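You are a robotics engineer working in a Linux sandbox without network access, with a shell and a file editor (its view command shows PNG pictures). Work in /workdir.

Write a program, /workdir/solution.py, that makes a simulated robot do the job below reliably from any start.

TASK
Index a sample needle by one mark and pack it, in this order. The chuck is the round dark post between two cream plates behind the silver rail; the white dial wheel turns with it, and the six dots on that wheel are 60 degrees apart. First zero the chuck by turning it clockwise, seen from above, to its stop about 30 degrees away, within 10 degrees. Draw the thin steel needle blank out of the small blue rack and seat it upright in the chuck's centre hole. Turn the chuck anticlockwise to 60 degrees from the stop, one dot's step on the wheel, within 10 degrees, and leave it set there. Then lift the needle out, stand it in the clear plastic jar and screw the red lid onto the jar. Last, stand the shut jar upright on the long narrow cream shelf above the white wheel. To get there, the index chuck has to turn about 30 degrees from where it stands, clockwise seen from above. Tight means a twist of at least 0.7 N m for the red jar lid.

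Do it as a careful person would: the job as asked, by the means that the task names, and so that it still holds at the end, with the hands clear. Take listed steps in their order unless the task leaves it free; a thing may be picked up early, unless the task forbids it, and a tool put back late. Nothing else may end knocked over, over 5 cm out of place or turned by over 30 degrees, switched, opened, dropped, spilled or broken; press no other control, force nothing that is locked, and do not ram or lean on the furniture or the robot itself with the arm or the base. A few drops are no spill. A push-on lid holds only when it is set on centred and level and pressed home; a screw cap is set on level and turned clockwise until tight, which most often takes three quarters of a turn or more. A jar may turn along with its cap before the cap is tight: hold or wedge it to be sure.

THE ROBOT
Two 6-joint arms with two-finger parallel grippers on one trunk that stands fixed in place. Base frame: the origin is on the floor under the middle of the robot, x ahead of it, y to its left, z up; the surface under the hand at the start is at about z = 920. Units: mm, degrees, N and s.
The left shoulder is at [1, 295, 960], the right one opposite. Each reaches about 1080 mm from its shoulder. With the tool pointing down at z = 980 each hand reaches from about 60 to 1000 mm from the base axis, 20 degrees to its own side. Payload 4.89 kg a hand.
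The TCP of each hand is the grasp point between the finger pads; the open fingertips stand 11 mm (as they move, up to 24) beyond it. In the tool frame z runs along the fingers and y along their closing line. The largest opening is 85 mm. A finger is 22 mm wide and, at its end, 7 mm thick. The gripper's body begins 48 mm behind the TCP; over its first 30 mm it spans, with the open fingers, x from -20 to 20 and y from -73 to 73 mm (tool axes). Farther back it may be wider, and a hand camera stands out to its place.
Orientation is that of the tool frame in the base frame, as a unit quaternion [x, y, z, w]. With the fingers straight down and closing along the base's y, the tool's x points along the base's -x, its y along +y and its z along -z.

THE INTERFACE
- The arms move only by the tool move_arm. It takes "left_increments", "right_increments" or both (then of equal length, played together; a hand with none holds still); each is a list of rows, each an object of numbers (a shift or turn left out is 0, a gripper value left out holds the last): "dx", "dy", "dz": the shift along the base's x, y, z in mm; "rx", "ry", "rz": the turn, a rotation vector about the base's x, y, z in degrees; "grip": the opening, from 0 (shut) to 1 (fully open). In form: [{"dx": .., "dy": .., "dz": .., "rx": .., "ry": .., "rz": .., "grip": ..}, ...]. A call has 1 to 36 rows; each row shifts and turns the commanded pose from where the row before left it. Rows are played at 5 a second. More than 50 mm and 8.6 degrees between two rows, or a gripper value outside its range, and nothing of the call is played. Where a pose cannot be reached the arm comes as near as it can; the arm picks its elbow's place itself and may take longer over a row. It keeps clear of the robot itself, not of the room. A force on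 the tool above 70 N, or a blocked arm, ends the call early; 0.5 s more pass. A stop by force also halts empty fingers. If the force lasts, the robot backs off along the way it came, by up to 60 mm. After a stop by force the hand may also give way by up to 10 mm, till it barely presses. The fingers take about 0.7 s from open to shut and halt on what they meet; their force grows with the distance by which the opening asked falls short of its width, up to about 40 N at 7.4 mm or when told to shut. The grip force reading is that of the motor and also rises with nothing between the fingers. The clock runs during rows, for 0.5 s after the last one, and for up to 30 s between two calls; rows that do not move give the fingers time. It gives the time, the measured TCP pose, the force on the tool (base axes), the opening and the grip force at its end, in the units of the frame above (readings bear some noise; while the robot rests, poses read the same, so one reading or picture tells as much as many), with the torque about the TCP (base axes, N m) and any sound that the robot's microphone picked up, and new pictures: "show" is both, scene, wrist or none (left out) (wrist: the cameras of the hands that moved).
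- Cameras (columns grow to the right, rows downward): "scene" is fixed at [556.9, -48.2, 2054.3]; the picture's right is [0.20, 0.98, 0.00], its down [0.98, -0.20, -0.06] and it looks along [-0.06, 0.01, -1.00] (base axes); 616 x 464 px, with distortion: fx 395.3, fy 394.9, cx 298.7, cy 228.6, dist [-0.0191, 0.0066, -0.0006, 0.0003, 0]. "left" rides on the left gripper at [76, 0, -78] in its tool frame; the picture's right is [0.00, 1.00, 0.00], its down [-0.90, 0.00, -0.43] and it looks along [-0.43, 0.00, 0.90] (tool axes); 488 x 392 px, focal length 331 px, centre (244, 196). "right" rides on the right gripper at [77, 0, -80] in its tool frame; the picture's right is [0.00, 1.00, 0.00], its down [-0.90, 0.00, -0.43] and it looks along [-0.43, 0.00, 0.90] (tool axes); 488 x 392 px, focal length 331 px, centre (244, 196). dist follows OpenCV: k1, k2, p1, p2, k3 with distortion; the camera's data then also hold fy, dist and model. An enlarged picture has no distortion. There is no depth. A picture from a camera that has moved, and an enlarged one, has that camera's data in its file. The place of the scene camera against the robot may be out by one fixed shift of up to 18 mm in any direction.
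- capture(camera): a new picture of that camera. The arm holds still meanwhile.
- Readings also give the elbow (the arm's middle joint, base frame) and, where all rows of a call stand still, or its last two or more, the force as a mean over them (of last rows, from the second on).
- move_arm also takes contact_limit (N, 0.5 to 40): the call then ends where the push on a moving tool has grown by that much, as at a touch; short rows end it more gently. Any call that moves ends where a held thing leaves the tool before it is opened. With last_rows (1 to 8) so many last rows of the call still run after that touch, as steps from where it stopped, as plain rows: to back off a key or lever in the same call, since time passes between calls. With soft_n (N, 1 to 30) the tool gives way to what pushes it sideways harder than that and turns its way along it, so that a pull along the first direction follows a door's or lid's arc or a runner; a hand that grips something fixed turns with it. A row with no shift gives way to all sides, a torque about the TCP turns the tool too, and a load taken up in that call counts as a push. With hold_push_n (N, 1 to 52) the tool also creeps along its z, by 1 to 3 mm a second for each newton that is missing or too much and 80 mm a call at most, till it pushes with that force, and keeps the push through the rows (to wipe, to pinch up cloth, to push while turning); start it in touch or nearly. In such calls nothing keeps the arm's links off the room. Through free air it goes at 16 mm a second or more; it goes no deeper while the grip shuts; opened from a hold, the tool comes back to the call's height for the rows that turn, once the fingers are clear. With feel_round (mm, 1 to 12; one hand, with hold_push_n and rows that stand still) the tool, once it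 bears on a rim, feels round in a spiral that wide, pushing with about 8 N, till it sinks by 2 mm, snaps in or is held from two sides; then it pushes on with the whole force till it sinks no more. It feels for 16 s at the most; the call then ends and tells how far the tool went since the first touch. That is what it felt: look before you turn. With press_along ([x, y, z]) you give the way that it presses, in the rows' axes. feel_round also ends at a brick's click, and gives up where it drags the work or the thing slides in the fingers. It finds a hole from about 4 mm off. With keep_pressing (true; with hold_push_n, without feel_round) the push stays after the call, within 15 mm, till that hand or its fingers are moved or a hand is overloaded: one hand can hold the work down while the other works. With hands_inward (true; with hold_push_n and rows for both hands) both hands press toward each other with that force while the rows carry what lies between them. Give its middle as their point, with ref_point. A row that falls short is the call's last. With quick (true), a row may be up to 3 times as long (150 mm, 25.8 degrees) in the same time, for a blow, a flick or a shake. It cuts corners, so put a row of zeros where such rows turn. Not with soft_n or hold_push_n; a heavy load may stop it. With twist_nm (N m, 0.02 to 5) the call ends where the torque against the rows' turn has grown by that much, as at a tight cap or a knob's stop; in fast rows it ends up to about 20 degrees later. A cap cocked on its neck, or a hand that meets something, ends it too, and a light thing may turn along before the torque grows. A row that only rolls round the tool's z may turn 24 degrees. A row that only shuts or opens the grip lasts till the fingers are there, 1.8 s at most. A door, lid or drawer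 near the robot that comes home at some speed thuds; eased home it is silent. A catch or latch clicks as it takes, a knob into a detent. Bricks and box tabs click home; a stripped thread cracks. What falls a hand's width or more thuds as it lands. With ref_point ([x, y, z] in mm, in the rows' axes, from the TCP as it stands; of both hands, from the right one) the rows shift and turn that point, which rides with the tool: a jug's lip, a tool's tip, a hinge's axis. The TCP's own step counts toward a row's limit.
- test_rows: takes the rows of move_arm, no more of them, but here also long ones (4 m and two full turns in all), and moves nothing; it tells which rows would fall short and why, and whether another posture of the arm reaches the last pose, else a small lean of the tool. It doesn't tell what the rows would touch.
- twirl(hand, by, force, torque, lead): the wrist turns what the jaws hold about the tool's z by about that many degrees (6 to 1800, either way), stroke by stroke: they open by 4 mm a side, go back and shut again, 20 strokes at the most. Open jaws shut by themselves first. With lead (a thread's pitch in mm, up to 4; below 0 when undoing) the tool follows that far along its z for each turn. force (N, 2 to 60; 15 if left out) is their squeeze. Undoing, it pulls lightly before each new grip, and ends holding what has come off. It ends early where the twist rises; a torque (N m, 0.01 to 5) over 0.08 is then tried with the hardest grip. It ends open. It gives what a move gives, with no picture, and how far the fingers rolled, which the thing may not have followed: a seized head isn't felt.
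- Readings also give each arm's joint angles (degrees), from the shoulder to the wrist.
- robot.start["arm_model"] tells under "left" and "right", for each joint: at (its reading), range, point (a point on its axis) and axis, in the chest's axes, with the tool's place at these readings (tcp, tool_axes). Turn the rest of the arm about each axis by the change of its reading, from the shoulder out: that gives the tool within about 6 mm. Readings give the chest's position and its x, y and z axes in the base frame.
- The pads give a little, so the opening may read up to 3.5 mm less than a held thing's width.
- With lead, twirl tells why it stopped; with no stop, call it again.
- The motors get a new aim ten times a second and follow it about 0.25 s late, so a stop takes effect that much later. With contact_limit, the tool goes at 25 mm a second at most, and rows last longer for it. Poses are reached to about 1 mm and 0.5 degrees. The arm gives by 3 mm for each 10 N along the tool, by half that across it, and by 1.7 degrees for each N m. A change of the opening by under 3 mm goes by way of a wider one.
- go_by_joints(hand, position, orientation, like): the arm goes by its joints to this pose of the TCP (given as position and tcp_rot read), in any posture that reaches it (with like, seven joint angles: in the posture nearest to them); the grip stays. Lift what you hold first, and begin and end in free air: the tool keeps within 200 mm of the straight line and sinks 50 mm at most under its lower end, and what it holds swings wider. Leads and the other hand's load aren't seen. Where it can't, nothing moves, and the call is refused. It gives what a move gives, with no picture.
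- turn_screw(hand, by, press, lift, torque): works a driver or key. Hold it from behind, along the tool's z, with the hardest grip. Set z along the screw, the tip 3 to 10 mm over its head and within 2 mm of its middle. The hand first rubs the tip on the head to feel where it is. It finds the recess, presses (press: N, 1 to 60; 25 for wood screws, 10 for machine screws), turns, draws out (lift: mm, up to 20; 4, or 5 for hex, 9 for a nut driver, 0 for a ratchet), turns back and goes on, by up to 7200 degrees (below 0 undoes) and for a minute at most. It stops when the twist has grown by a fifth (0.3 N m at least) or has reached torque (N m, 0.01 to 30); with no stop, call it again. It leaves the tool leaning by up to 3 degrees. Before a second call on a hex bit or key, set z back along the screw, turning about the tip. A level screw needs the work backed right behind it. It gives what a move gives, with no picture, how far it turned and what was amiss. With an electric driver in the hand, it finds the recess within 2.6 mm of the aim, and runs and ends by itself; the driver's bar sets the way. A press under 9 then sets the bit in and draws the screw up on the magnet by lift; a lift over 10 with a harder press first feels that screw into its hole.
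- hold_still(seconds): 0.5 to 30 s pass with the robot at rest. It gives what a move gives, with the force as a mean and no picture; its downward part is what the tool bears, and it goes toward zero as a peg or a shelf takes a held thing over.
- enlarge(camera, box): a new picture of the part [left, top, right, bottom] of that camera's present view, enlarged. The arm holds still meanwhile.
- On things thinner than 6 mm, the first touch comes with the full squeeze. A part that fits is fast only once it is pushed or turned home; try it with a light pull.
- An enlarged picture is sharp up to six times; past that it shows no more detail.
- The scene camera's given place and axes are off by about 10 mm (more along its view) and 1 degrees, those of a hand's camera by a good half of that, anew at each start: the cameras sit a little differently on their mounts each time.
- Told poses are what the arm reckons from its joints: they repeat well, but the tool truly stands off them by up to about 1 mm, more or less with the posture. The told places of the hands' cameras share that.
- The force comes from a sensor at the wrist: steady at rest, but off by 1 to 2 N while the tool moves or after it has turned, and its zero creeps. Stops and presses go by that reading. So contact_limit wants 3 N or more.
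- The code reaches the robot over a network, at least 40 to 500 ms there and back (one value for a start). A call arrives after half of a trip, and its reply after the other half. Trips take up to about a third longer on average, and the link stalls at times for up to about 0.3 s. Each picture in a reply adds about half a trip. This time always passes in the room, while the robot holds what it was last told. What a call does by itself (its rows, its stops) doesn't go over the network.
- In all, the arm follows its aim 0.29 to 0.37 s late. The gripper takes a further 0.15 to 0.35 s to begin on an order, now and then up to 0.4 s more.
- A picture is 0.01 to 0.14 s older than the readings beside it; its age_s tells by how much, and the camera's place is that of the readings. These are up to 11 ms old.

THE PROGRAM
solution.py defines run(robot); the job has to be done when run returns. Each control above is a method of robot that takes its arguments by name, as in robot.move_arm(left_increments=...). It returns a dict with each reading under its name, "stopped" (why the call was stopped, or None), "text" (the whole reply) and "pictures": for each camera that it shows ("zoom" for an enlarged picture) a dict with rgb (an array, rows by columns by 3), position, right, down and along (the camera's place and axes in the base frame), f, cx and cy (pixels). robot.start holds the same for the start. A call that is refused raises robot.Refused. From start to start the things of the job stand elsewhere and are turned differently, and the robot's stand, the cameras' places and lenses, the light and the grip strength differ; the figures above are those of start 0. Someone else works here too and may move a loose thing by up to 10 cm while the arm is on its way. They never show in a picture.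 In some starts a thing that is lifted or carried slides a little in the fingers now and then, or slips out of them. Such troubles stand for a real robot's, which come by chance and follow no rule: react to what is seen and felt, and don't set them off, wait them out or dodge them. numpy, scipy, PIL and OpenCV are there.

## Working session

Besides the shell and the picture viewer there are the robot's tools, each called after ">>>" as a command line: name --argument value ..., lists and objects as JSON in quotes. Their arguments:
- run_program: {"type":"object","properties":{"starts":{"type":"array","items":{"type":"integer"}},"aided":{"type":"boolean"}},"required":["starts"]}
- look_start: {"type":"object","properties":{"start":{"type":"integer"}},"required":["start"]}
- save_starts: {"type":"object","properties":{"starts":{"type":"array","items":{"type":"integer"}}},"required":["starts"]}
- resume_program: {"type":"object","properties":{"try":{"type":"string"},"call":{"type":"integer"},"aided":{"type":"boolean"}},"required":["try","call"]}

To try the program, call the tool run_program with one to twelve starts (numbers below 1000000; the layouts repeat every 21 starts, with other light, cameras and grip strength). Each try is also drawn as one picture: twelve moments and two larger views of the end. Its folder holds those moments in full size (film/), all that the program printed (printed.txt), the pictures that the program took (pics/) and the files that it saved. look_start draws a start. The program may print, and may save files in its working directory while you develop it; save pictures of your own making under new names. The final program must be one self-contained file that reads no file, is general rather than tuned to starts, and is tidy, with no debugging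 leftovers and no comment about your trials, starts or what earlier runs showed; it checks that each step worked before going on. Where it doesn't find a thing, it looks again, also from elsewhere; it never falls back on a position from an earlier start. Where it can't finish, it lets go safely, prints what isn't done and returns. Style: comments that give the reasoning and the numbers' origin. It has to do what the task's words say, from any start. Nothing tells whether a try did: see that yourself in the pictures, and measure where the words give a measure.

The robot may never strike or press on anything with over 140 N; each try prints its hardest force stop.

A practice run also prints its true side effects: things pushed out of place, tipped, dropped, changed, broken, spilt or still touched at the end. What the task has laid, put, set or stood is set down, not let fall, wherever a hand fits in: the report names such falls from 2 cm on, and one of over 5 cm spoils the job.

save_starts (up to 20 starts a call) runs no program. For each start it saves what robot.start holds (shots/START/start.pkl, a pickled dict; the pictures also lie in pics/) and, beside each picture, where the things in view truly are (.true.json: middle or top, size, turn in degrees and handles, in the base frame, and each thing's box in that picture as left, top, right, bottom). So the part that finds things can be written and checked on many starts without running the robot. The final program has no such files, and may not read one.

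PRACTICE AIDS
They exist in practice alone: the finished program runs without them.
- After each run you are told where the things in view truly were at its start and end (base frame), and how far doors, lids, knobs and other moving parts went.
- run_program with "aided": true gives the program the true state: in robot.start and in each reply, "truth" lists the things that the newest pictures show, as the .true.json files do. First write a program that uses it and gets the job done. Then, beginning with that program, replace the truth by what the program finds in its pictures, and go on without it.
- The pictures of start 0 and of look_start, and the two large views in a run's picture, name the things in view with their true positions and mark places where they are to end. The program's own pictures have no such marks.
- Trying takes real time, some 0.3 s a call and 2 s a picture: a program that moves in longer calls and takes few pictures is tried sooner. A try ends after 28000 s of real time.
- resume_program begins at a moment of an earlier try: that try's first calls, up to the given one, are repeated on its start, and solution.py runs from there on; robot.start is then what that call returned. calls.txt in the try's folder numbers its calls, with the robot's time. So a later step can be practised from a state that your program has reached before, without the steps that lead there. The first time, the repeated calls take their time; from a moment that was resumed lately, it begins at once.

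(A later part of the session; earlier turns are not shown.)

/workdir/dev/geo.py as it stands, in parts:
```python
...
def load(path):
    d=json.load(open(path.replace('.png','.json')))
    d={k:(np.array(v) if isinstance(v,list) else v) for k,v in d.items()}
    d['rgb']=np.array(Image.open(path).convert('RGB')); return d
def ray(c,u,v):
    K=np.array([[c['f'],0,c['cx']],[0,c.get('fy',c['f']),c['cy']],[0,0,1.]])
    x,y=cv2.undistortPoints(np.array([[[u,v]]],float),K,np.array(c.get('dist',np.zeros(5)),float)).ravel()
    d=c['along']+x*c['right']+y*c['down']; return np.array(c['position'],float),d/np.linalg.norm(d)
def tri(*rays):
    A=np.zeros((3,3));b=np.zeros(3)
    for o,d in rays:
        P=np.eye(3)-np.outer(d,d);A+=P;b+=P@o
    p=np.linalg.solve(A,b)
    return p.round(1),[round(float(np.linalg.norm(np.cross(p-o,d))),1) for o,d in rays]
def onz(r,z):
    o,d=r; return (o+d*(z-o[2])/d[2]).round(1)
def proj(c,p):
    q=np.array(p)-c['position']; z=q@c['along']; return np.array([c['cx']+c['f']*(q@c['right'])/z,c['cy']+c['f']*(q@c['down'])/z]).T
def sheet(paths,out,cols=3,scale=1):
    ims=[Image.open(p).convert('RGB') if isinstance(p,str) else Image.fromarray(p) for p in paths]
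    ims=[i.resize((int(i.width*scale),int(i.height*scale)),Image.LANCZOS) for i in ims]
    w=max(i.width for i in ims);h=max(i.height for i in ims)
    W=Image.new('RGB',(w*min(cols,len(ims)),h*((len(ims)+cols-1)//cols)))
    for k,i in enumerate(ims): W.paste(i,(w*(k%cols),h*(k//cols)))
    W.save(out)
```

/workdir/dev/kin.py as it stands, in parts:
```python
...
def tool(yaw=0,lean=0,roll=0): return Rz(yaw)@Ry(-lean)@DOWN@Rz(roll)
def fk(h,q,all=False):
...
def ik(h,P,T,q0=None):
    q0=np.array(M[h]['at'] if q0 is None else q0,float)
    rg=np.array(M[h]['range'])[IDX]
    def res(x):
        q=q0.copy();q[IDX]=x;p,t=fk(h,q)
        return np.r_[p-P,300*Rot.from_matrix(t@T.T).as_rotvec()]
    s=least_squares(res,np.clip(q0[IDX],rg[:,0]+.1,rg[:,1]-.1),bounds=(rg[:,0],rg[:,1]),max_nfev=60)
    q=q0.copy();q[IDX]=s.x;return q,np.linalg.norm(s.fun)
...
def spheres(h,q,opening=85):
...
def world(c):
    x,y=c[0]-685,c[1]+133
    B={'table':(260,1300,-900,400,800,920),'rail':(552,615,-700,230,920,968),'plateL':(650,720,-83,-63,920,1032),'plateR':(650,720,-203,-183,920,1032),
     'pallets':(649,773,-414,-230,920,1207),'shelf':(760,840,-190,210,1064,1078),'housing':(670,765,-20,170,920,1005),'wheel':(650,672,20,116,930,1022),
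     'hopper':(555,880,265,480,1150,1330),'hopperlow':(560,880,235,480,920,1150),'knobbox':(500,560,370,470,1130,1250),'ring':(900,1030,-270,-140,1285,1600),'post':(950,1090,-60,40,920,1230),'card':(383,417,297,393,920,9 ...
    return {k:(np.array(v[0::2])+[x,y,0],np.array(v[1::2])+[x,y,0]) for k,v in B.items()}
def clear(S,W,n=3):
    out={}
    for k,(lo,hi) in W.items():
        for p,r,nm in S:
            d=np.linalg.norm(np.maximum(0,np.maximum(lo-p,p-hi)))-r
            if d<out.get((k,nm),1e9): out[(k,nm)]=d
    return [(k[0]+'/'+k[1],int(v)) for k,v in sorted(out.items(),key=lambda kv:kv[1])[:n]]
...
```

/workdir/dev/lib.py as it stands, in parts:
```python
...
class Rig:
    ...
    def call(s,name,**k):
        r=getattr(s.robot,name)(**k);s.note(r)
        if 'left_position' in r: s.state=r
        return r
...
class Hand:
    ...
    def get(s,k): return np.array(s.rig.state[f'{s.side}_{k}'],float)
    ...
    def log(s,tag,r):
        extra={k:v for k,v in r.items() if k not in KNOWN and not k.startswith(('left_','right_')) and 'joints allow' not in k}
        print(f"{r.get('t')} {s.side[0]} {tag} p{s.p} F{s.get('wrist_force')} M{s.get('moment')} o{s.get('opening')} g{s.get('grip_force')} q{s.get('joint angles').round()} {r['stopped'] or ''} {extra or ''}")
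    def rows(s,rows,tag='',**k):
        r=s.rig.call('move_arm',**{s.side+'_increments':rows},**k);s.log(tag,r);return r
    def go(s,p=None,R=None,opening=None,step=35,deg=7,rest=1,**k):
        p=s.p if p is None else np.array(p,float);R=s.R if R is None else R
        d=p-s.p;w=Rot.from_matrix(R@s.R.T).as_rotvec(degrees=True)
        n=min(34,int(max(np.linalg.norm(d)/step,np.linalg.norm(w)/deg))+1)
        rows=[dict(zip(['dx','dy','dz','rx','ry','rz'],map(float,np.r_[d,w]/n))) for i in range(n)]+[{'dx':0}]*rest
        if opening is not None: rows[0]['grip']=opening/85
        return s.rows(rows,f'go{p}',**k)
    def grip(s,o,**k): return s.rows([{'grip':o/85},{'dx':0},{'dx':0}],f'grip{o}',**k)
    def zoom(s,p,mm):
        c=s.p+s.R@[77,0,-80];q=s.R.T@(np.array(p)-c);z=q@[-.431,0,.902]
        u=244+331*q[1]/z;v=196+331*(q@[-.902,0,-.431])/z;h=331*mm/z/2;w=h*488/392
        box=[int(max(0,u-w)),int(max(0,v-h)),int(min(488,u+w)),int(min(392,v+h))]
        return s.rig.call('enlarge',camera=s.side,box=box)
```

```bash
cd /workdir/runs/005_start12; head -12 printed.txt | cut -c1-220; ls pics/*.png | tr '\n' ' '; cd /workdir/dev; python3 -c "
from geo import *
import glob
f=sorted(glob.glob('/workdir/runs/005_start12/pics/*.png'))
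f=[x for x in f if '000_' not in x and 'scene' not in x]
print([x[-13:] for x in f])
sheet(f[1:7]+f[10:12],'m.png',4,0.9)
sheet(f[12:],'m2.png',4,0.9)"
```

```text
1.9 r go[ 400. -280. 1280.] p[ 399.5 -280.8 1279.6] F[-0.3  0.7  0.1] M[-0.11 -0.05  0.  ] o85.1 g0.0 q[  1. -16.   0.  83.  67.  90.   1.]  
3.9 l flip p[ 225.2  143.3 1279.6] F[ 1.7 -3.  -1.1] M[ 0.1   0.25 -0.43] o85.1 g0.1 q[ -0. -17.   0.  90.  22.  54.  -0.]  
5.8 l flip p[ 310.1  142.5 1336.5] F[ 3.4 -6.5 -1.4] M[-0.35 -0.01 -0.29] o85.1 g0.0 q[-30. -30.   0. 106. -25.  18. -30.]  
7.6 l flip p[ 396.1  255.6 1247.9] F[ 3.1 -8.1 -2.2] M[-0.04 -0.09  0.8 ] o85.1 g0.1 q[-55. -41.   0. 121. -65. -13. -55.]  
10.2 r go[ 585. -113. 1200.] p[ 585.4 -112.3 1200.7] F[-0.1 -0.3  0.4] M[ 0.03 -0.02  0.  ] o85.1 g0.1 q[18. 15.  0. 65. 80. 90. 18.]  
13.6 r go[ 685. -123. 1120.] p[ 685.7 -123.  1120.5] F[-0.4  0.4 -0.4] M[-0.18  0.04 -0.05] o70.5 g0.1 q[14. 26.  0. 60. 87. 90. 84.]  
16.9 r go[ 675. -133. 1120.] p[ 674.4 -133.6 1119.5] F[0.4 0.1 0. ] M[-0.03  0.05 -0.01] o70.5 g0.0 q[14. 24.  0. 64. 88. 90. 14.]  
19.6 r go[ 678.85 -131.35 1091.92] p[ 678.6 -131.4 1091.9] F[0.9 1.1 1.2] M[-0.08  0.27 -0.12] o70.5 g0.0 q[ 22.  16.   0. 100. 154. 115.  28.]  
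21.1 r go[ 678.85 -131.35 1056.92] p[ 678.7 -131.2 1056.8] F[0.8 1.1 1.5] M[-0.05  0.28 -0.12] o70.5 g0.0 q[ 22.  18.   0. 103. 159. 116.  29.]  
22.5 r go[ 678.85 -131.35 1041.92] p[ 678.8 -131.6 1055.7] F[-0.1 -0.2 -0.6] M[-0.03 -0.07 -0.02] o69.9 g0.1 q[ 22.  18.   0. 103. 160. 115.  29.] stopped in row 4 (right hand): the force on the tool changed by as much a
24.7 r grip0 p[ 678.8 -131.7 1055.8] F[-0.1 -0.2 -0.6] M[ 0.   -0.09  0.05] o57.2 g35.5 q[ 23.  18.   0. 103. 159. 116.  28.]  
27.2 r cw p[ 678.8 -130.8 1055.7] F[-0.3 -0.4  0.6] M[ 0.01  0.1  -0.02] o57.2 g36.3 q[ 24.  20.   0. 100. 153. 122.  37.]  
pics/000_left.png pics/000_right.png pics/000_scene.png pics/006_right.png pics/006_scene.png pics/008_zoom.png pics/011_zoom.png pics/013_zoom.png pics/015_right.png pics/015_scene.png pics/016_right.png pics/016_scene.png pics/017_zoom.png pics/018_right.png pics/019_right.png pics/020_right.png pics/022_right.png pics/026_zoom.png pics/028_right.png pics/030_right.png pics/031_zoom.png pics/032_right.png pics/034_zoom.png pics/035_right.png pics/036_zoom.png ['006_right.png', '/008_zoom.png', '/011_zoom.png', '/013_zoom.png', '015_right.png', '016_right.png', '/017_zoom.png', '018_right.png', '019_right.png', '020_right.png', '022_right.png', '/026_zoom.png', '028_right.png', '030_right.png', '/031_zoom.png', '032_right.png', '/034_zoom.png', '035_right.png', '/036_zoom.png']
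```

View /workdir/dev/m.png

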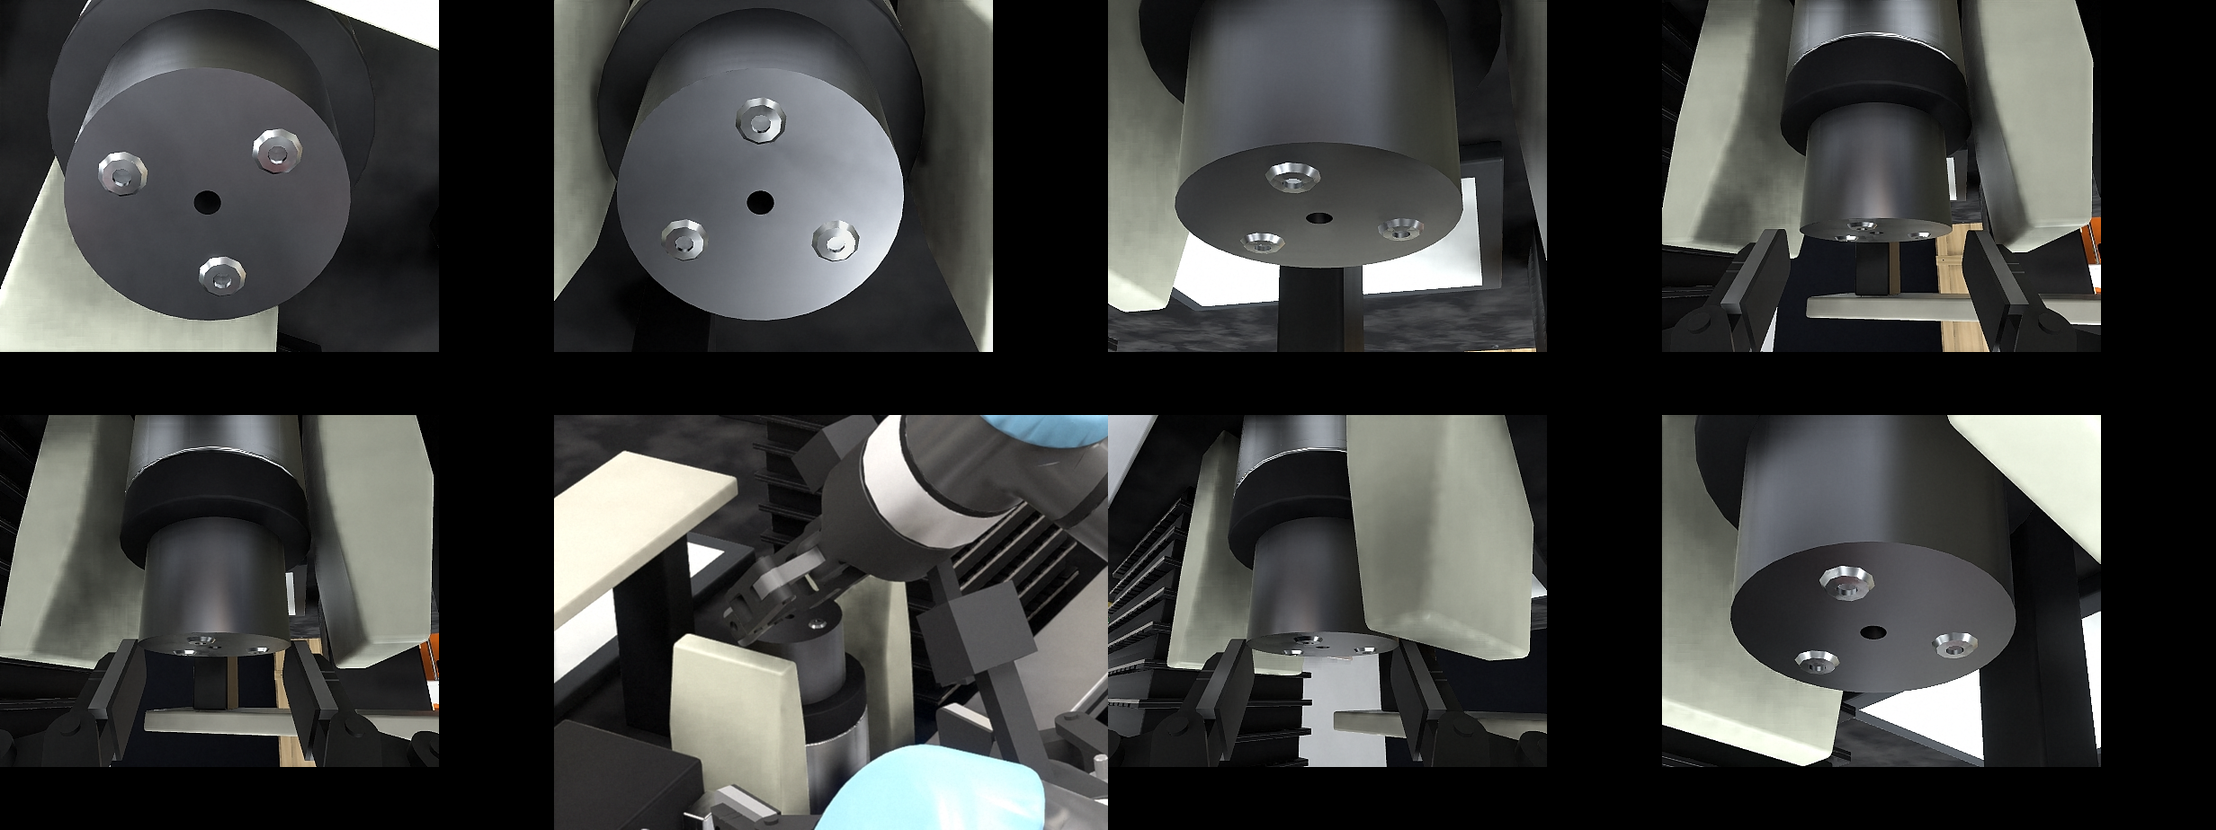

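View /workdir/dev/m2.png

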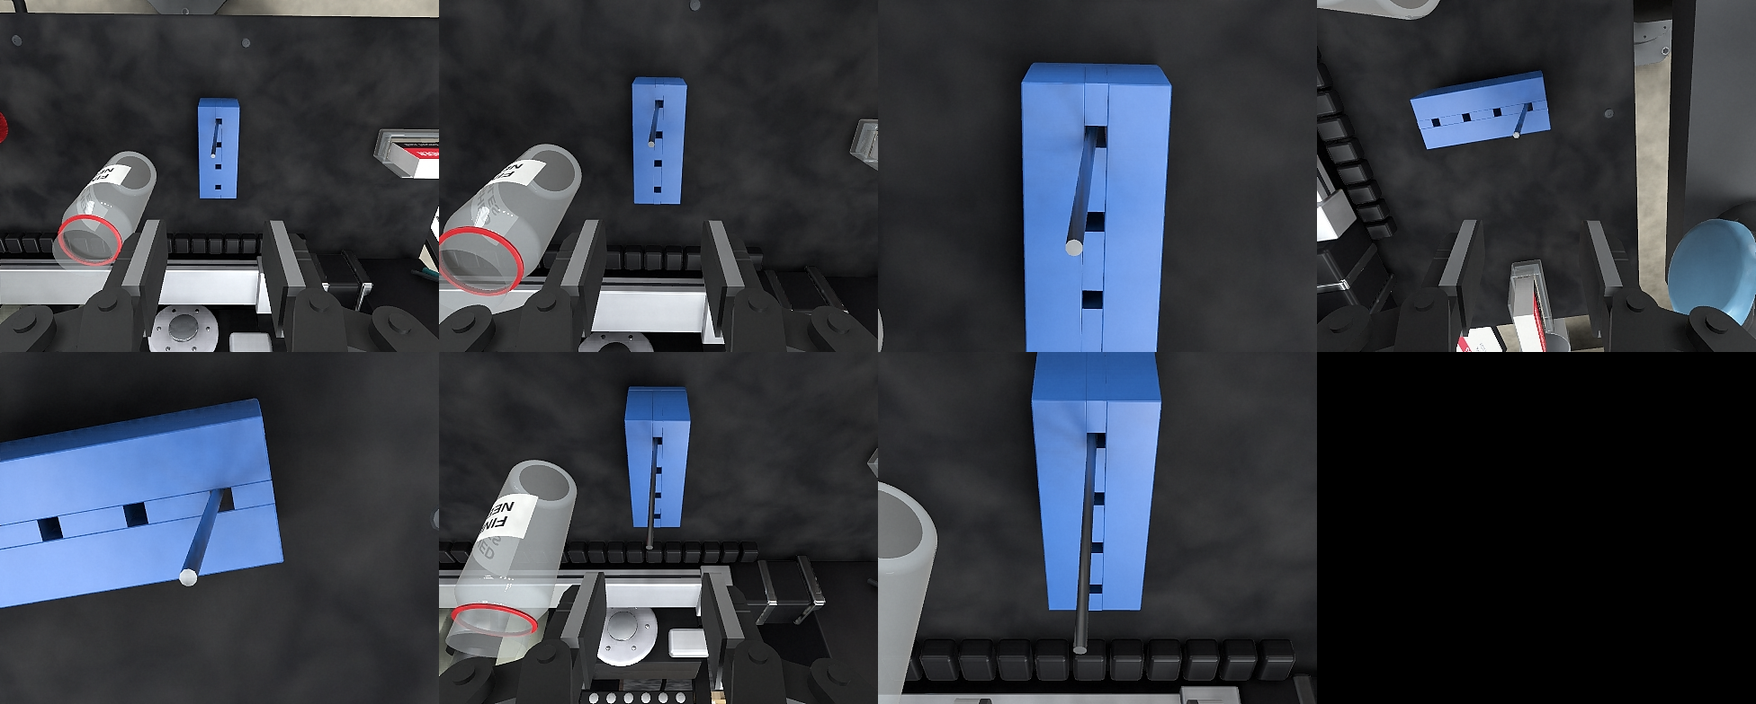

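```bash
cd /workdir/dev; cat > ba.py <<'E'
from geo import *
from scipy.optimize import least_squares
from scipy.spatial.transform import Rotation as Rot
P='/workdir/runs/005_start12/pics/'
V={k:load(P+k+'.png') for k in ['008_zoom','011_zoom','013_zoom','026_zoom','031_zoom','034_zoom','036_zoom','015_right','022_right','006_right']}
def blob(k,u,v,dark,r=22):
    g=V[k]['rgb'][:,:,0].astype(float);u=int(u/.9);v=int(v/.9);w=g[v-r:v+r,u-r:u+r]
    c=g[v-2:v+3,u-2:u+3].mean();b=np.median(np.r_[w[0],w[-1],w[:,0],w[:,-1]])
    m=((w<(c+b)/2) if dark else (w>(c+b)/2)).astype(np.uint8)
    n,l,s,ce=cv2.connectedComponentsWithStats(m);i=l[r,r];print(k,s[i],c,b)
    return ce[i]+[u-r+.5,v-r+.5]
obs=[('008_zoom',0,blob('008_zoom',207,202,1)),('011_zoom',0,blob('011_zoom',760-554,202,1)),('013_zoom',0,np.array([1319.5-1108,218.3])/.9),('026_zoom',0,np.array([1873.5-1662,632.5-415])/.9),
('031_zoom',1,blob('031_zoom',1074-878,247,0)),('034_zoom',1,blob('034_zoom',189,577-352,0)),('036_zoom',1,blob('036_zoom',1080-878,650-352,0)),('015_right',0,np.array([1877-1662,232])/.9),('022_right',0,np.array([1322-1108,647.5-415])/.9)]
def fix(c,x):
    A=np.c_[c['right'],c['down'],c['along']];B=A@Rot.from_rotvec(x[3:6],degrees=True).as_matrix()
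    return dict(c,position=c['position']+A@x[:3],right=B[:,0],down=B[:,1],along=B[:,2])
def res(x):
    r=[x[:3]/4,x[3:6]/.4]
    for k,i,uv in obs:
        o,d=ray(fix(V[k],x),*uv);r.append(np.cross(x[6+3*i:9+3*i]-o,d)/.2)
    return np.concatenate(r)
s=least_squares(res,np.r_[np.zeros(6),685,-133,1030,366,111,1046]);x=s.x
print(x.round(2),np.sqrt(np.diag(np.linalg.inv(s.jac.T@s.jac))).round(2),(s.fun[6:]*.2).round(2))
F={k:fix(v,x) for k,v in V.items()}
R=lambda k,u,v:ray(F[k],u/.9,v/.9)
for u,v in [(617,190),(904,190),(760,68),(760,320),(747,202),(774,202)]: print('rim',onz(R('011_zoom',u-554,v),x[8])-x[6:9])
print('screw',tri(R('011_zoom',761-554,123),R('008_zoom',122,177),R('013_zoom',1294-1108,180))[0]-x[6:9])
print('plateL top near inner',tri(R('015_right',2025-1662,252),R('022_right',1490-1108,659-415))[0]-x[6:9])
print('plateL top near outer',tri(R('015_right',2093-1662,226),R('022_right',1529-1108,655-415))[0]-x[6:9])
print('plateR top far inner',tri(R('015_right',1797-1662,257),R('013_zoom',1165-1108,309),R('026_zoom',1838-1662,758-415))[0]-x[6:9])
im=F['006_right']['rgb'].copy();im=cv2.resize(im,None,fx=2,fy=2,interpolation=cv2.INTER_CUBIC);im2=cv2.resize(F['015_right']['rgb'],None,fx=2,fy=2)
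for I,k in ((im,'006_right'),(im2,'015_right')):
  for sg in (1,-1):
    pts=x[6:9]+np.array([[-35,50*sg,0],[35,50*sg,0],[35,63*sg,0],[-35,63*sg,0]])
    cv2.polylines(I,[(proj(F[k],pts)*2).astype(np.int32)],True,(255,0,0))
sheet([im,im2],'m.png',2,.8)
E
python3 ba.py
```

```text
008_zoom [  8  10  30  27 624] 5.04 73.0
011_zoom [  8  10  31  27 627] 1.72 113.0
031_zoom [ 14  15  18  22 278] 173.76 94.0
034_zoom [  9   0  22  33 334] 203.92 52.0
036_zoom [ 15   0  15  28 219] 112.32 33.0
[ 8.00000e-01 -1.60000e+00  3.40000e-01 -8.00000e-02  4.60000e-01
 -3.10000e-01  6.84090e+02 -1.33840e+02  1.03730e+03  3.67820e+02
  1.07660e+02  1.04251e+03] [0.45 0.95 0.58 0.27 0.15 0.2  0.19 0.19 0.46 0.21 0.19 0.57] [ 0.02 -0.13  0.07 -0.23  0.06 -0.13  0.08 -0.08  0.2   0.06  0.03  0.03
 -0.11  0.   -0.04  0.04 -0.01  0.    0.05  0.02  0.06  0.06  0.09  0.23
 -0.13 -0.05 -0.33]
rim [-2.99054258e+00 -2.93566880e+01  2.02688764e-03]
rim [-3.29054258e+00  2.88433120e+01  2.02688764e-03]
rim [-2.93905426e+01 -4.56687995e-01  2.02688764e-03]
rim [ 2.90094574e+01 -3.56687995e-01  2.02688764e-03]
rim [-2.90542581e-01 -3.05668800e+00  2.02688764e-03]
rim [-3.90542581e-01  2.44331200e+00  2.02688764e-03]
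screw [-18.09054258   0.043312     0.60202689]
plateL top near inner [14.50945742 55.343312    7.70202689]
plateL top near outer [-12.09054258  70.143312     6.70202689]
plateR top far inner [ 38.80945742 -55.456688     4.80202689]
```

View /workdir/dev/m.png

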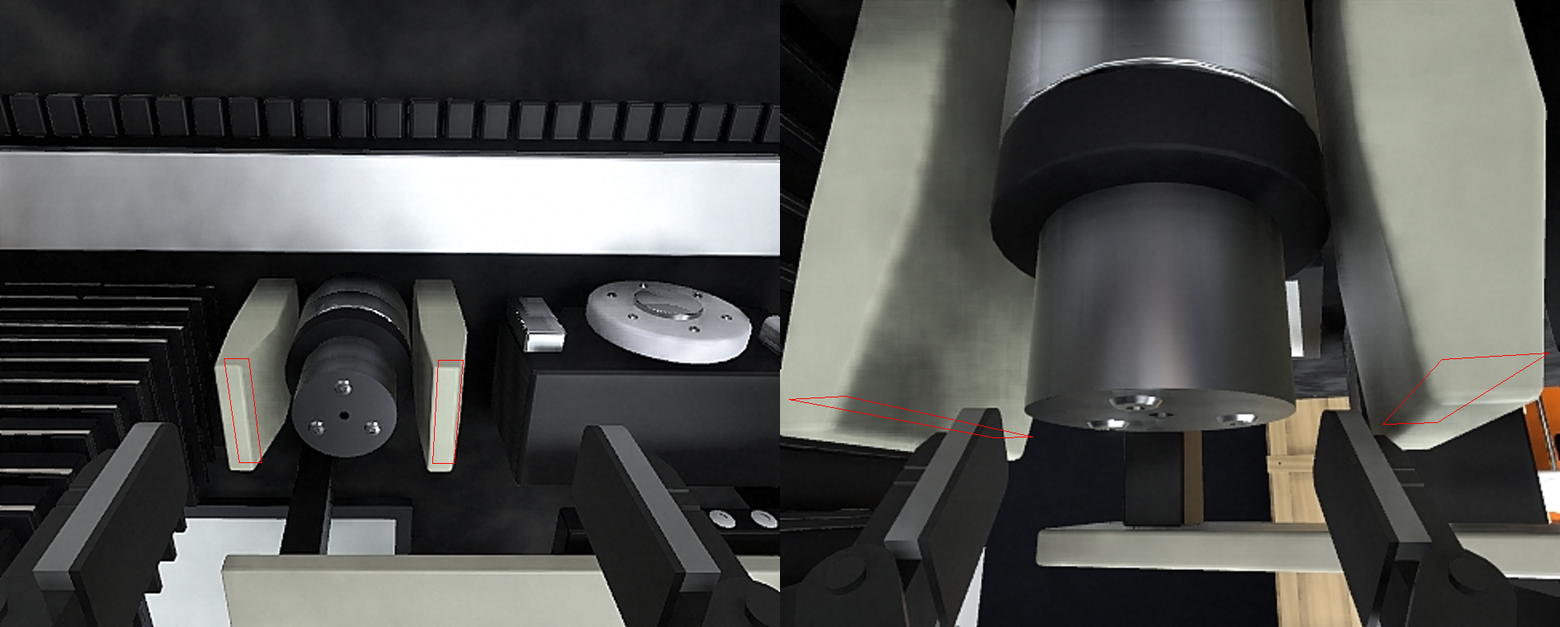

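```bash
cd /workdir/dev; cat > k2.py <<'E'
from kin import *
def pts(opening):
    o=opening/2;tip=11+13*np.sqrt(max(0,1-(opening/85)**2))*0+ (np.sqrt(57.15**2-(o-4.8)**2)-np.sqrt(57.15**2-37.7**2))
    L=[];N=[]
    def line(a,b,n):
        for s in np.linspace(0,1,12): L.append(np.array(a)*(1-s)+np.array(b)*s);N.append(n)
    for s in (-1,1):
        for x in (-1,0,1):
            P=[(11,o+7.5,tip),(11,o+8,tip-18),(12,o+13,tip-19),(13.5,o+31,tip-47),(13.5,o+31,tip-56),(8,73,-87)]
            for a,b in zip(P,P[1:]): line((x*a[0],s*a[1],a[2]),(x*b[0],s*b[1],b[2]),'finger')
            line((x*19.5,s*(o+13),tip-42),(x*19.5,s*(o+3),tip-40),'link');line((x*19.5,s*(o+1),tip-43),(x*19.5,s*7,-74),'link')
    for x in (-20,0,20): line((x,-30,-63),(x,30,-63),'palm')
    for y in (-16,16):
        P=[(63,-86),(90,-72),(104,-99),(77,-113)]
        for a,b in zip(P,P[1:]): line((a[0],y,a[1]),(b[0],y,b[1]),'cam')
    for y in (-20,-10,0,10,20): line((-30,y,-76),(-58,y,-76),'box')
    return np.array(L),N,tip
W={'plateL':(-35,35,50,70,-100,8),'plateR':(-35,35,-70,-50,-100,8),'pallets':(-36,88,-280,-97,-100,170),'shelf':(75,155,-57,343,26,40)}
def cl(yaw,lean,x0,depth,opening,roll=0):
    L,N,_=pts(opening);tip=pts(58)[2];R=tool(yaw,lean,roll);Q=(L-[x0,0,tip])@R.T+[0,0,-depth];best=[]
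    for k,v in W.items():
        lo=np.array(v[0::2]);hi=np.array(v[1::2]);e=np.maximum(lo-Q,Q-hi);d=np.linalg.norm(np.maximum(0,e),axis=1)+np.minimum(0,e.max(1));i=d.argmin();best.append((d[i],k[0]+k[-1]+N[i][0]))
    dn=np.hypot(np.hypot(Q[:,0],Q[:,1]),np.maximum(0,Q[:,2]-82)).min()
    return min(best),dn
print(pts(58)[2],pts(0)[2],pts(68)[2],pts(48)[2])
for lean,x0,roll in [(0,0,0),(20,-3,0),(25,0,0),(30,3,0),(35,6,0),(45,8,0)]:
    print(lean,x0,'needle %.0f'%cl(0,lean,x0,8,58)[1],' '.join('%d:%.0f%s'%((y,)+cl(y,lean,x0,8,68,roll)[0]) for y in range(-120,20,10)))
E
python3 k2.py
```

```text
19.821863001761926 24.996555087369828 17.175693968545872 21.876755234601355
0 0 needle 3 -120:12sff -110:9sff -100:9sff -90:10sff -80:9sff -70:9sff -60:12sff -50:12pLf -40:8pLf -30:7pLf -20:6pLf -10:6pLf 0:6pLf 10:6pLf
20 -3 needle 11 -120:1sff -110:2sff -100:5sff -90:10sff -80:12sff -70:12pLf -60:6pLf -50:2pLf -40:0pLf -30:-1pLf -20:-1pLf -10:-0pLf 0:2pLf 10:-0pRf
25 0 needle 14 -120:-0sfc -110:1sff -100:5sff -90:10sff -80:13sff -70:13pLf -60:6pLf -50:3pLf -40:1pLf -30:-1pLf -20:-1pLf -10:0pLf 0:2pLf 10:0pRf
30 3 needle 18 -120:-5sfc -110:1sff -100:4sff -90:9sff -80:13sff -70:13pLf -60:6pLf -50:3pLf -40:0pLf -30:-0pLf -20:-1pLf -10:0pLf 0:1pLf 10:0pRf
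35 6 needle 22 -120:-7sfc -110:-0sff -100:3sff -90:9sff -80:14sff -70:12pLl -60:7pLf -50:3pLf -40:1pLf -30:0pLf -20:-0pLf -10:0pLf 0:1pLf 10:0pRf
45 8 needle 31 -120:-6sff -110:-4sff -100:-0sff -90:8sff -80:8pLl -70:6pLl -60:3pLf -50:1pLf -40:-0pLf -30:-2pLf -20:-2pLf -10:-1pLf 0:-0pLf 10:-1pRf
```

```bash
cd /workdir/dev; sed -i 's/920,1032)/920,1046)/g' kin.py; cat > k3.py <<'E'
from kin import *
np.set_printoptions(precision=0,suppress=True,linewidth=200)
for c in [(685,-133),(735,-183)]:
    W=world(c);print(c)
    for lean in (32,):
        for yaw in (-98,-80,-60):
            T=tool(yaw,lean);q,e=ik('right',np.r_[c,1030]-T@[4,0,20],T);print(' R chuck',lean,yaw,q,round(e),clear([s for s in spheres('right',q,70) if s[1]>0],W,3))
    for dy in (100,143):
      for yaw,lean in ((0,45),(20,45),(0,55),(15,55)):
        q,e=ik('right',np.r_[c[0]+115,c[1]+dy,1200],tool(yaw,lean));print(' R shelf',dy,yaw,lean,q,round(e),clear(spheres('right',q,60),W,3))
W=world((685,-133))
for j in [(459,0),(488,-180),(401,-229),(309,92),(311,25),(467,100),(328,-66),(330,200),(480,-300)]:
    print(j,end=' ')
    for yaw in (-80,-60,-40,-20,0):
        best=min((ik('left',np.r_[j,1010],tool(yaw,83,180),[a,-10,0,130,20,-90,0]) for a in (0,50)),key=lambda t:t[1]);q,e=best
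        print(yaw,q[[0,1,3,4,5]] if e<1 else 'no',end=' ')
    print()
E
python3 k3.py
```

```text
(685, -133)
 R chuck 32 -98 [ 23.  40.   0.  51.  72. 117. 125.] 0 [('pallets/w1', 50), ('pallets/fore', 59), ('shelf/w3', 68)]
 R chuck 32 -80 [ 24.  33.   0.  63.  88. 121. 107.] 0 [('pallets/w1', 38), ('pallets/fore', 58), ('plateL/w3', 80)]
 R chuck 32 -60 [ 25.  27.   0.  76. 106. 122.  84.] 0 [('pallets/w1', 35), ('pallets/fore', 57), ('plateL/w3', 79)]
 R shelf 100 0 45 [ 23.  30.   0.  64. 136. 106.  17.] 0 [('pallets/w1', 60), ('pallets/fore', 73), ('shelf/finger', 99)]
 R shelf 100 20 45 [ 18.  27.   0.  69. 141.  89.  -1.] 0 [('pallets/w1', 54), ('pallets/fore', 58), ('shelf/finger', 99)]
 R shelf 100 0 55 [ 24.  29.   0.  72. 153. 109.  14.] 0 [('pallets/w1', 30), ('pallets/fore', 50), ('shelf/finger', 101)]
 R shelf 100 15 55 [ 19.  26.   0.  76. 157.  94.   3.] 0 [('pallets/w1', 22), ('pallets/fore', 30), ('shelf/finger', 101)]
 R shelf 143 0 45 [ 26.  33.   0.  58. 133. 108.  19.] 0 [('pallets/w1', 77), ('pallets/fore', 96), ('shelf/finger', 99)]
 R shelf 143 20 45 [ 21.  30.   0.  64. 139.  91.   1.] 0 [('pallets/w1', 52), ('pallets/fore', 62), ('shelf/finger', 99)]
 R shelf 143 0 55 [ 27.  33.   0.  66. 150. 112.  16.] 0 [('pallets/w1', 54), ('pallets/fore', 78), ('shelf/finger', 101)]
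 R shelf 143 15 55 [ 23.  30.   0.  71. 155.  97.   5.] 0 [('pallets/w1', 22), ('pallets/fore', 40), ('shelf/finger', 101)]
(735, -183)
 R chuck 32 -98 [ 18.  43.   0.  46.  73. 118. 120.] 0 [('pallets/w1', 49), ('pallets/fore', 63), ('shelf/w3', 68)]
 R chuck 32 -80 [ 19.  36.   0.  60.  90. 122. 101.] 0 [('pallets/w1', 40), ('pallets/fore', 62), ('plateL/w3', 80)]
 R chuck 32 -60 [ 19.  29.   0.  73. 110. 121.  77.] 0 [('pallets/w1', 47), ('pallets/fore', 67), ('plateL/w3', 79)]
 R shelf 100 0 45 [ 18.  32.   0.  60. 136. 102.  13.] 0 [('pallets/w1', 64), ('pallets/fore', 78), ('shelf/finger', 99)]
 R shelf 100 20 45 [ 13.  30.   0.  64. 139.  85.  -5.] 0 [('pallets/w1', 60), ('pallets/fore', 64), ('shelf/finger', 99)]
 R shelf 100 0 55 [ 18.  31.   0.  68. 153. 105.  11.] 0 [('pallets/w1', 39), ('pallets/fore', 58), ('shelf/finger', 101)]
 R shelf 100 15 55 [ 14.  29.   0.  72. 156.  89.  -1.] 0 [('pallets/w1', 33), ('pallets/fore', 41), ('shelf/finger', 101)]
 R shelf 143 0 45 [ 21.  36.   0.  54. 133. 105.  15.] 0 [('pallets/w1', 80), ('pallets/fore', 99), ('shelf/finger', 99)]
 R shelf 143 20 45 [ 16.  33.   0.  59. 137.  87.  -3.] 0 [('pallets/w1', 57), ('pallets/fore', 68), ('shelf/finger', 99)]
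 R shelf 143 0 55 [ 22.  35.   0.  63. 150. 108.  13.] 0 [('pallets/w1', 59), ('pallets/fore', 83), ('shelf/finger', 101)]
 R shelf 143 15 55 [ 17.  32.   0.  67. 154.  92.   1.] 0 [('pallets/w1', 31), ('pallets/fore', 49), ('shelf/finger', 101)]
(459, 0) -80 [  8.  14. 113.  16. -19.] -60 [ 15.   5. 124.  29. -45.] -40 [ 28.   3. 126.  32. -78.] -20 [  42.    8.  120.   31. -112.] 0 [  52.   18.  108.   24. -141.] 
(488, -180) -80 [ 29.  27.  93.  20. -39.] -60 [ 36.  23. 100.  25. -66.] -40 [ 46.  24.  99.  25. -96.] -20 [  55.   30.   89.   21. -124.] 0 [  60.   40.   72.    8. -150.] 
(401, -229) -80 [ 39.  24.  98.  23. -49.] -60 [ 48.  22. 101.  26. -78.] -40 [  57.   25.   97.   24. -107.] -20 [  65.   33.   84.   17. -135.] 0 [  69.   46.   63.   -1. -158.] 
(309, 92) -80 [-12.  17. 140. -42.  -7.] -60 [ -7. -27. 148.  14. -24.] -40 [ 23. -28. 148.  23. -73.] -20 [  52.  -12.  139.   29. -121.] 0 [  64.    3.  126.   24. -153.] 
(311, 25) -80 [  6.  -5. 135.  17. -18.] -60 [ 19. -16. 142.  27. -49.] -40 [ 42. -12. 139.  30. -92.] -20 [  60.   -1.  130.   30. -130.] 0 [  69.   13.  115.   19. -158.] 
(467, 100) -80 [ -8.  24. 112. -29.  -7.] -60 [ -4.   0. 129.  24. -26.] -40 [  8.  -7. 135.  30. -58.] -20 [ 26.  -4. 132.  32. -96.] 0 [  41.    6.  123.   29. -130.] 
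(328, -66) -80 [ 24.   3. 126.  27. -35.] -60 [ 37.  -1. 130.  31. -67.] -40 [  53.    3.  126.   32. -103.] -20 [  65.   12.  115.   28. -134.] 0 [  71.   24.   99.   13. -160.] 
(330, 200) -80 [-40. -23. 146.  47.  31.] -60 [-58. -53. 155.  26.  29.] -40 no -20 [  4. -46. 153.  10. -74.] 0 [  45.  -17.  143.   26. -135.] 
(480, -300) -80 [ 39.  37.  77.  15. -50.] -60 [ 47.  34.  82.  19. -77.] -40 [  55.   37.   78.   17. -105.] -20 [  61.   44.   64.    9. -131.] 0 [  66.   60.   35.  -11. -155.] 
```

```bash
cd /workdir/dev; cat > /workdir/solution.py <<'E'
import sys; sys.path.insert(0,'/workdir/dev')
from lib import *
import kin
def run(robot):
    rig=Rig(robot);L=Hand(rig,'left');R=Hand(rig,'right');T=rig.truth
    C=np.array(T['index chuck']['centre']);C[2]=1038
    def nd(): t=T['needle blank'];print('   needle',t['centre'],t['tilt'],t['foot_top_z'],'chuck',T['index chuck']['now'])
    q0=L.get('joint angles');q=np.array([-45,-40,0,125,-10,-90,0.])
    for f in (.35,.7,1):
        qq=q0+(q-q0)*f;P,Tm=kin.fk('left',qq)
        try: r=rig.call('go_by_joints',hand='left',position=list(P),orientation=list(Rot.from_matrix(Tm).as_quat()),like=list(qq));L.log('flip',r)
        except robot.Refused as e: print('refused',f,e)
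    def pose(yaw,up=0):
        Rm=tool(yaw,32);return C+[0,0,-9+up]-Rm@[4,0,20],Rm
    def stroke(y0,by,back=False):
        p,Rm=pose(y0)
        R.go(p-Rm[:,2]*25,Rm,opening=68)
        R.go(p,Rm,step=3,contact_limit=6)
        R.grip(0)
        n=int(abs(by)/2)
        R.rows([{'rz':by/n}]*n+[{'dx':0}]*2,'turn',ref_point=list(C-[0,0,5]-R.p),twist_nm=0.6,show='wrist');nd()
        R.grip(68);R.go(R.p-R.R[:,2]*25)
    R.go(C+[-60,60,170],tool(-30,0))
    p,Rm=pose(-60);R.go(p-Rm[:,2]*70,Rm);R.zoom(C,75)
    stroke(-60,-38)
    R.go(R.p-R.R[:,2]*50);R.zoom(C,75)
    N=np.array(T['needle blank']['centre']);top=np.array([368,108,1046]);ax=(top-N)/60
    R.go(C+[-60,60,150],tool(-40,0))
    R.go(top+[0,0,110],tool(0,0),opening=24)
    Rn=Rot.align_vectors([-ax],[-Z])[0].as_matrix()@tool(0,0)
    R.go(top+ax*35,Rn);R.go(top-ax*12,Rn,step=10);R.grip(0,show='wrist');R.zoom(R.p,35)
    R.go(R.p+ax*50,step=5,contact_limit=10,show='wrist');nd();R.zoom(R.p+R.R[:,2]*100,50)
    R.go([R.p[0],R.p[1],1200],tool(0,0))
    R.go([560,R.p[1]-60,1110],show='wrist');R.zoom(R.p+R.R[:,2]*100,50);nd()
    R.go(C+[-60,60,160])
    R.go(C+[0,0,108+5]);R.go(C+[0,0,108+4],show='wrist');R.zoom(C,40);nd()
    R.go([C[0],C[1],1000+108-4],step=2,contact_limit=4,show='wrist');nd()
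    R.grip(24);R.go(R.p+[0,0,60],step=10,show='wrist');R.zoom(C+[0,0,50],75);nd()
    R.go(C+[0,-20,140],tool(-80,0));R.zoom(C+[0,0,50],75)
    R.go(C+[0,60,140],tool(-94,10))
    p,Rm=pose(-94);R.go(p-Rm[:,2]*110,Rm,opening=68)
    stroke(-94,30);stroke(-94,30)
    R.go(R.p-R.R[:,2]*90,show='wrist');R.zoom(C,75);nd()
    R.go(C+[0,0,150],tool(-60,0),show='wrist');R.zoom(C+[0,0,50],75);nd()
    R.go(C+[20,0,150],tool(0,0),show='wrist');R.zoom(C+[0,0,50],75);nd()
E
cat > show.py <<'E'
import sys,glob
from geo import *
run=sorted(glob.glob(f'/workdir/runs/{int(sys.argv[1]):03d}_*'))[0]
f=[x for x in sorted(glob.glob(run+'/pics/*.png')) if '000_' not in x]
if len(sys.argv)>2 and sys.argv[2]!='all': f=[f[i] for i in eval('np.r_['+sys.argv[2]+']') if i<len(f)]
print([x.split('/')[-1][:-4] for x in f])
sheet(f,'/workdir/dev/m.png',int(sys.argv[3]) if len(sys.argv)>3 else 4,float(sys.argv[4]) if len(sys.argv)>4 else .7)
E
```

```text
(no output)
```

>>> run_program --starts '[12]' --aided true

```text
start 12: the program ran to its end; ended at 101 s after 55 calls; force stops 0; side effects: none; picture: runs/006_start12/film.png
truly, at the start (base frame, mm): index chuck middle [685.0, -133.0, 1006.0], turned to 30.0 degrees (shut 0.0, open 240.0); needle blank middle [366.0, 111.0, 986.0], turned -90.0 degrees; index chuck bore top [685.0, -133.0, 1000.0], turned -60.0 degrees; needle jar middle [441.0, 9.0, 994.0], turned -31.0 degrees; narrow feed shelf top [800.0, 10.0, 1078.0], turned -90.0 degrees; blue needle rack middle [400.0, 113.0, 942.0], turned 0.0 degrees; red jar lid middle [380.0, -150.0, 927.0], turned -90.0 degrees; needle pallet middle [711.0, -322.0, 1196.0], turned -90.0 degrees; white index wheel middle [654.0, 68.0, 975.0], turned to 30.0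 degrees (shut 0.0, open 240.0); banded card pack middle [402.0, 345.0, 957.0], turned -90.0 degrees; needle pallet middle [710.0, -321.0, 1176.0], turned -90.0 degrees; needle pallet middle [711.0, -323.0, 1155.0], turned -89.0 degrees; card holder middle [400.0, 345.0, 950.0], turned -90.0 degrees; needle pallet middle [710.0, -322.0, 1135.0], turned -90.0 degrees; needle pallet middle [711.0, -321.0, 1114.0], turned -91.0 degrees; needle pallet middle [710.0, -323.0, 1094.0], turned -90.0 degrees
truly, at the end (base frame, mm): index chuck middle [685.0, -133.0, 1006.0], turned to 59.8 degrees (shut 0.0, open 240.0); needle blank middle [687.0, -133.0, 1059.0], turned -40.0 degrees; index chuck bore top [685.0, -133.0, 1000.0], turned -30.0 degrees; needle jar middle [441.0, 9.0, 994.0], turned -31.0 degrees; narrow feed shelf top [800.0, 10.0, 1078.0], turned -90.0 degrees; needle pallet middle [710.0, -321.0, 1176.0], turned -90.0 degrees; needle pallet middle [711.0, -322.0, 1196.0], turned -90.0 degrees; needle pallet middle [711.0, -323.0, 1155.0], turned -89.0 degrees; needle pallet middle [710.0, -322.0, 1135.0], turned -90.0 degrees; needle pallet middle [711.0, -321.0, 1114.0], turned -91.0 degrees; needle pallet middle [710.0, -323.0, 1094.0], turned -90.0 degrees; needle pallet middle [711.0, -322.0, 1073.0], turned -90.0 degrees; needle pallet middle [710.0, -321.0, 1053.0], turned -90.0 degrees; needle pallet middle [711.0, -323.0, 1033.0], turned -90.0 degrees; needle pallet middle [710.0, -322.0, 1012.0], turned -90.0 degrees; needle pallet middle [711.0, -321.0, 992.0], turned -90.0 degrees
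truly, parts that move: index chuck turns from 0 (shut) to 240 (open) degrees: 30 at the start, 0.1 to 59.8 on the way, 59.8 at the end; white index wheel turns from 0 (shut) to 240 (open) degrees: 30 at the start, 0.1 to 59.8 on the way, 59.8 at the end
 p[ 689.2  -67.3 1141.8] F[-0.8  1.7 -0.3] M[-0.34  0.06  0.01] o68.0 g0.2 q[ 27.  52.   0.  15.  49. 117. 125.]  
67.2 r go[ 686.43 -112.6  1069.28] p[ 687.2 -113.7 1068.8] F[-0.8  2.  -0.4] M[-0.35  0.06  0.  ] o68.0 g0.1 q[ 24.  40.   0.  48.  71. 118. 123.]  
70.0 r go[ 685.5  -125.81 1048.08] p[ 685.4 -124.4 1048.3] F[0.  0.  0.1] M[-0.01  0.01  0.01] o68.0 g0.0 q[ 24.  38.   0.  53.  76. 118. 122.]  
72.0 r grip0 p[ 685.7 -124.3 1048.4] F[4.2 1.8 0. ] M[-0.01  0.26 -0.02] o57.6 g36.0 q[ 24.  38.   0.  54.  76. 118. 122.]  
76.3 r turn p[ 681.  -125.  1048.3] F[ 0.4 -0.5  0.3] M[ 0.02  0.14 -0.02] o57.6 g35.9 q[ 25.  28.   0.  74. 103. 122.  89.]  
   needle [687.0, -134.0, 1059.0] 3 [999.0, 1119.0] chuck 29.9
78.2 r grip68 p[ 681.  -125.  1048.3] F[ 0.6 -0.1  0.2] M[ 0.05  0.06 -0.03] o68.4 g0.1 q[ 25.  28.   0.  74. 103. 122.  89.]  
79.4 r go[ 675.19 -113.09 1069.5 ] p[ 675.1 -113.3 1069.8] F[ 0.5 -0.2 -0.1] M[ 0.02  0.02 -0.01] o68.4 g0.1 q[ 26.  28.   0.  71.  99. 122.  90.]  
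81.4 r go[ 686.43 -112.6  1069.28] p[ 686.4 -113.2 1069.1] F[-0.1  0.2  0.2] M[-0.03  0.    0.  ] o68.4 g0.0 q[ 24.  40.   0.  48.  71. 118. 122.]  
84.2 r go[ 685.5  -125.81 1048.08] p[ 685.6 -125.6 1048.2] F[ 0.4 -0.1  0. ] M[ 0.02  0.05 -0.02] o68.4 g0.1 q[ 24.  38.   0.  54.  76. 118. 122.]  
86.2 r grip0 p[ 685.6 -125.6 1048.3] F[-0.1 -0.4  0.2] M[ 0.04 -0.4   0.02] o58.0 g35.7 q[ 24.  38.   0.  54.  76. 118. 122.]  
90.5 r turn p[ 681.7 -126.4 1048.3] F[0.3 0.  0.7] M[ 0.06  0.23 -0.07] o58.0 g36.2 q[ 25.  28.   0.  74. 103. 122.  89.]  
   needle [687.0, -133.0, 1059.0] 3 [999.0, 1119.0] chuck 59.8
92.4 r grip68 p[ 681.7 -126.4 1048.3] F[ 0.3 -0.3  0.1] M[0.08 0.02 0.  ] o68.8 g0.0 q[ 25.  28.   0.  74. 103. 122.  89.]  
93.6 r go[ 675.86 -114.55 1069.53] p[ 675.6 -114.8 1069.7] F[ 0.5 -0.2 -0.5] M[ 0.03  0.01 -0.01] o68.8 g0.0 q[ 26.  28.   0.  71.  99. 122.  90.]  
95.2 r go[ 654.59  -72.15 1146.11] p[ 654.7  -72.  1145.8] F[ 0.9 -0.4  0. ] M[ 0.08  0.08 -0.02] o68.8 g0.0 q[ 30.  29.   0.  58.  84. 122.  95.]  
   needle [687.0, -133.0, 1059.0] 3 [999.0, 1119.0] chuck 59.8
97.6 r go[ 685. -133. 1188.] p[ 685.9 -132.9 1188.2] F[-0.1 -0.8 -0.5] M[ 0.11 -0.08  0.02] o68.8 g0.0 q[13. 27.  0. 49. 77. 90. 73.]  
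   needle [687.0, -133.0, 1059.0] 3 [999.0, 1119.0] chuck 59.8
100.8 r go[ 705. -133. 1188.] p[ 705.1 -133.  1188.1] F[ 0.1 -2.  -0.3] M[ 0.37 -0.14  0.06] o68.8 g0.1 q[13. 30.  0. 44. 75. 90. 13.]  
   needle [687.0, -133.0, 1059.0] 3 [999.0, 1119.0] chuck 59.8
```

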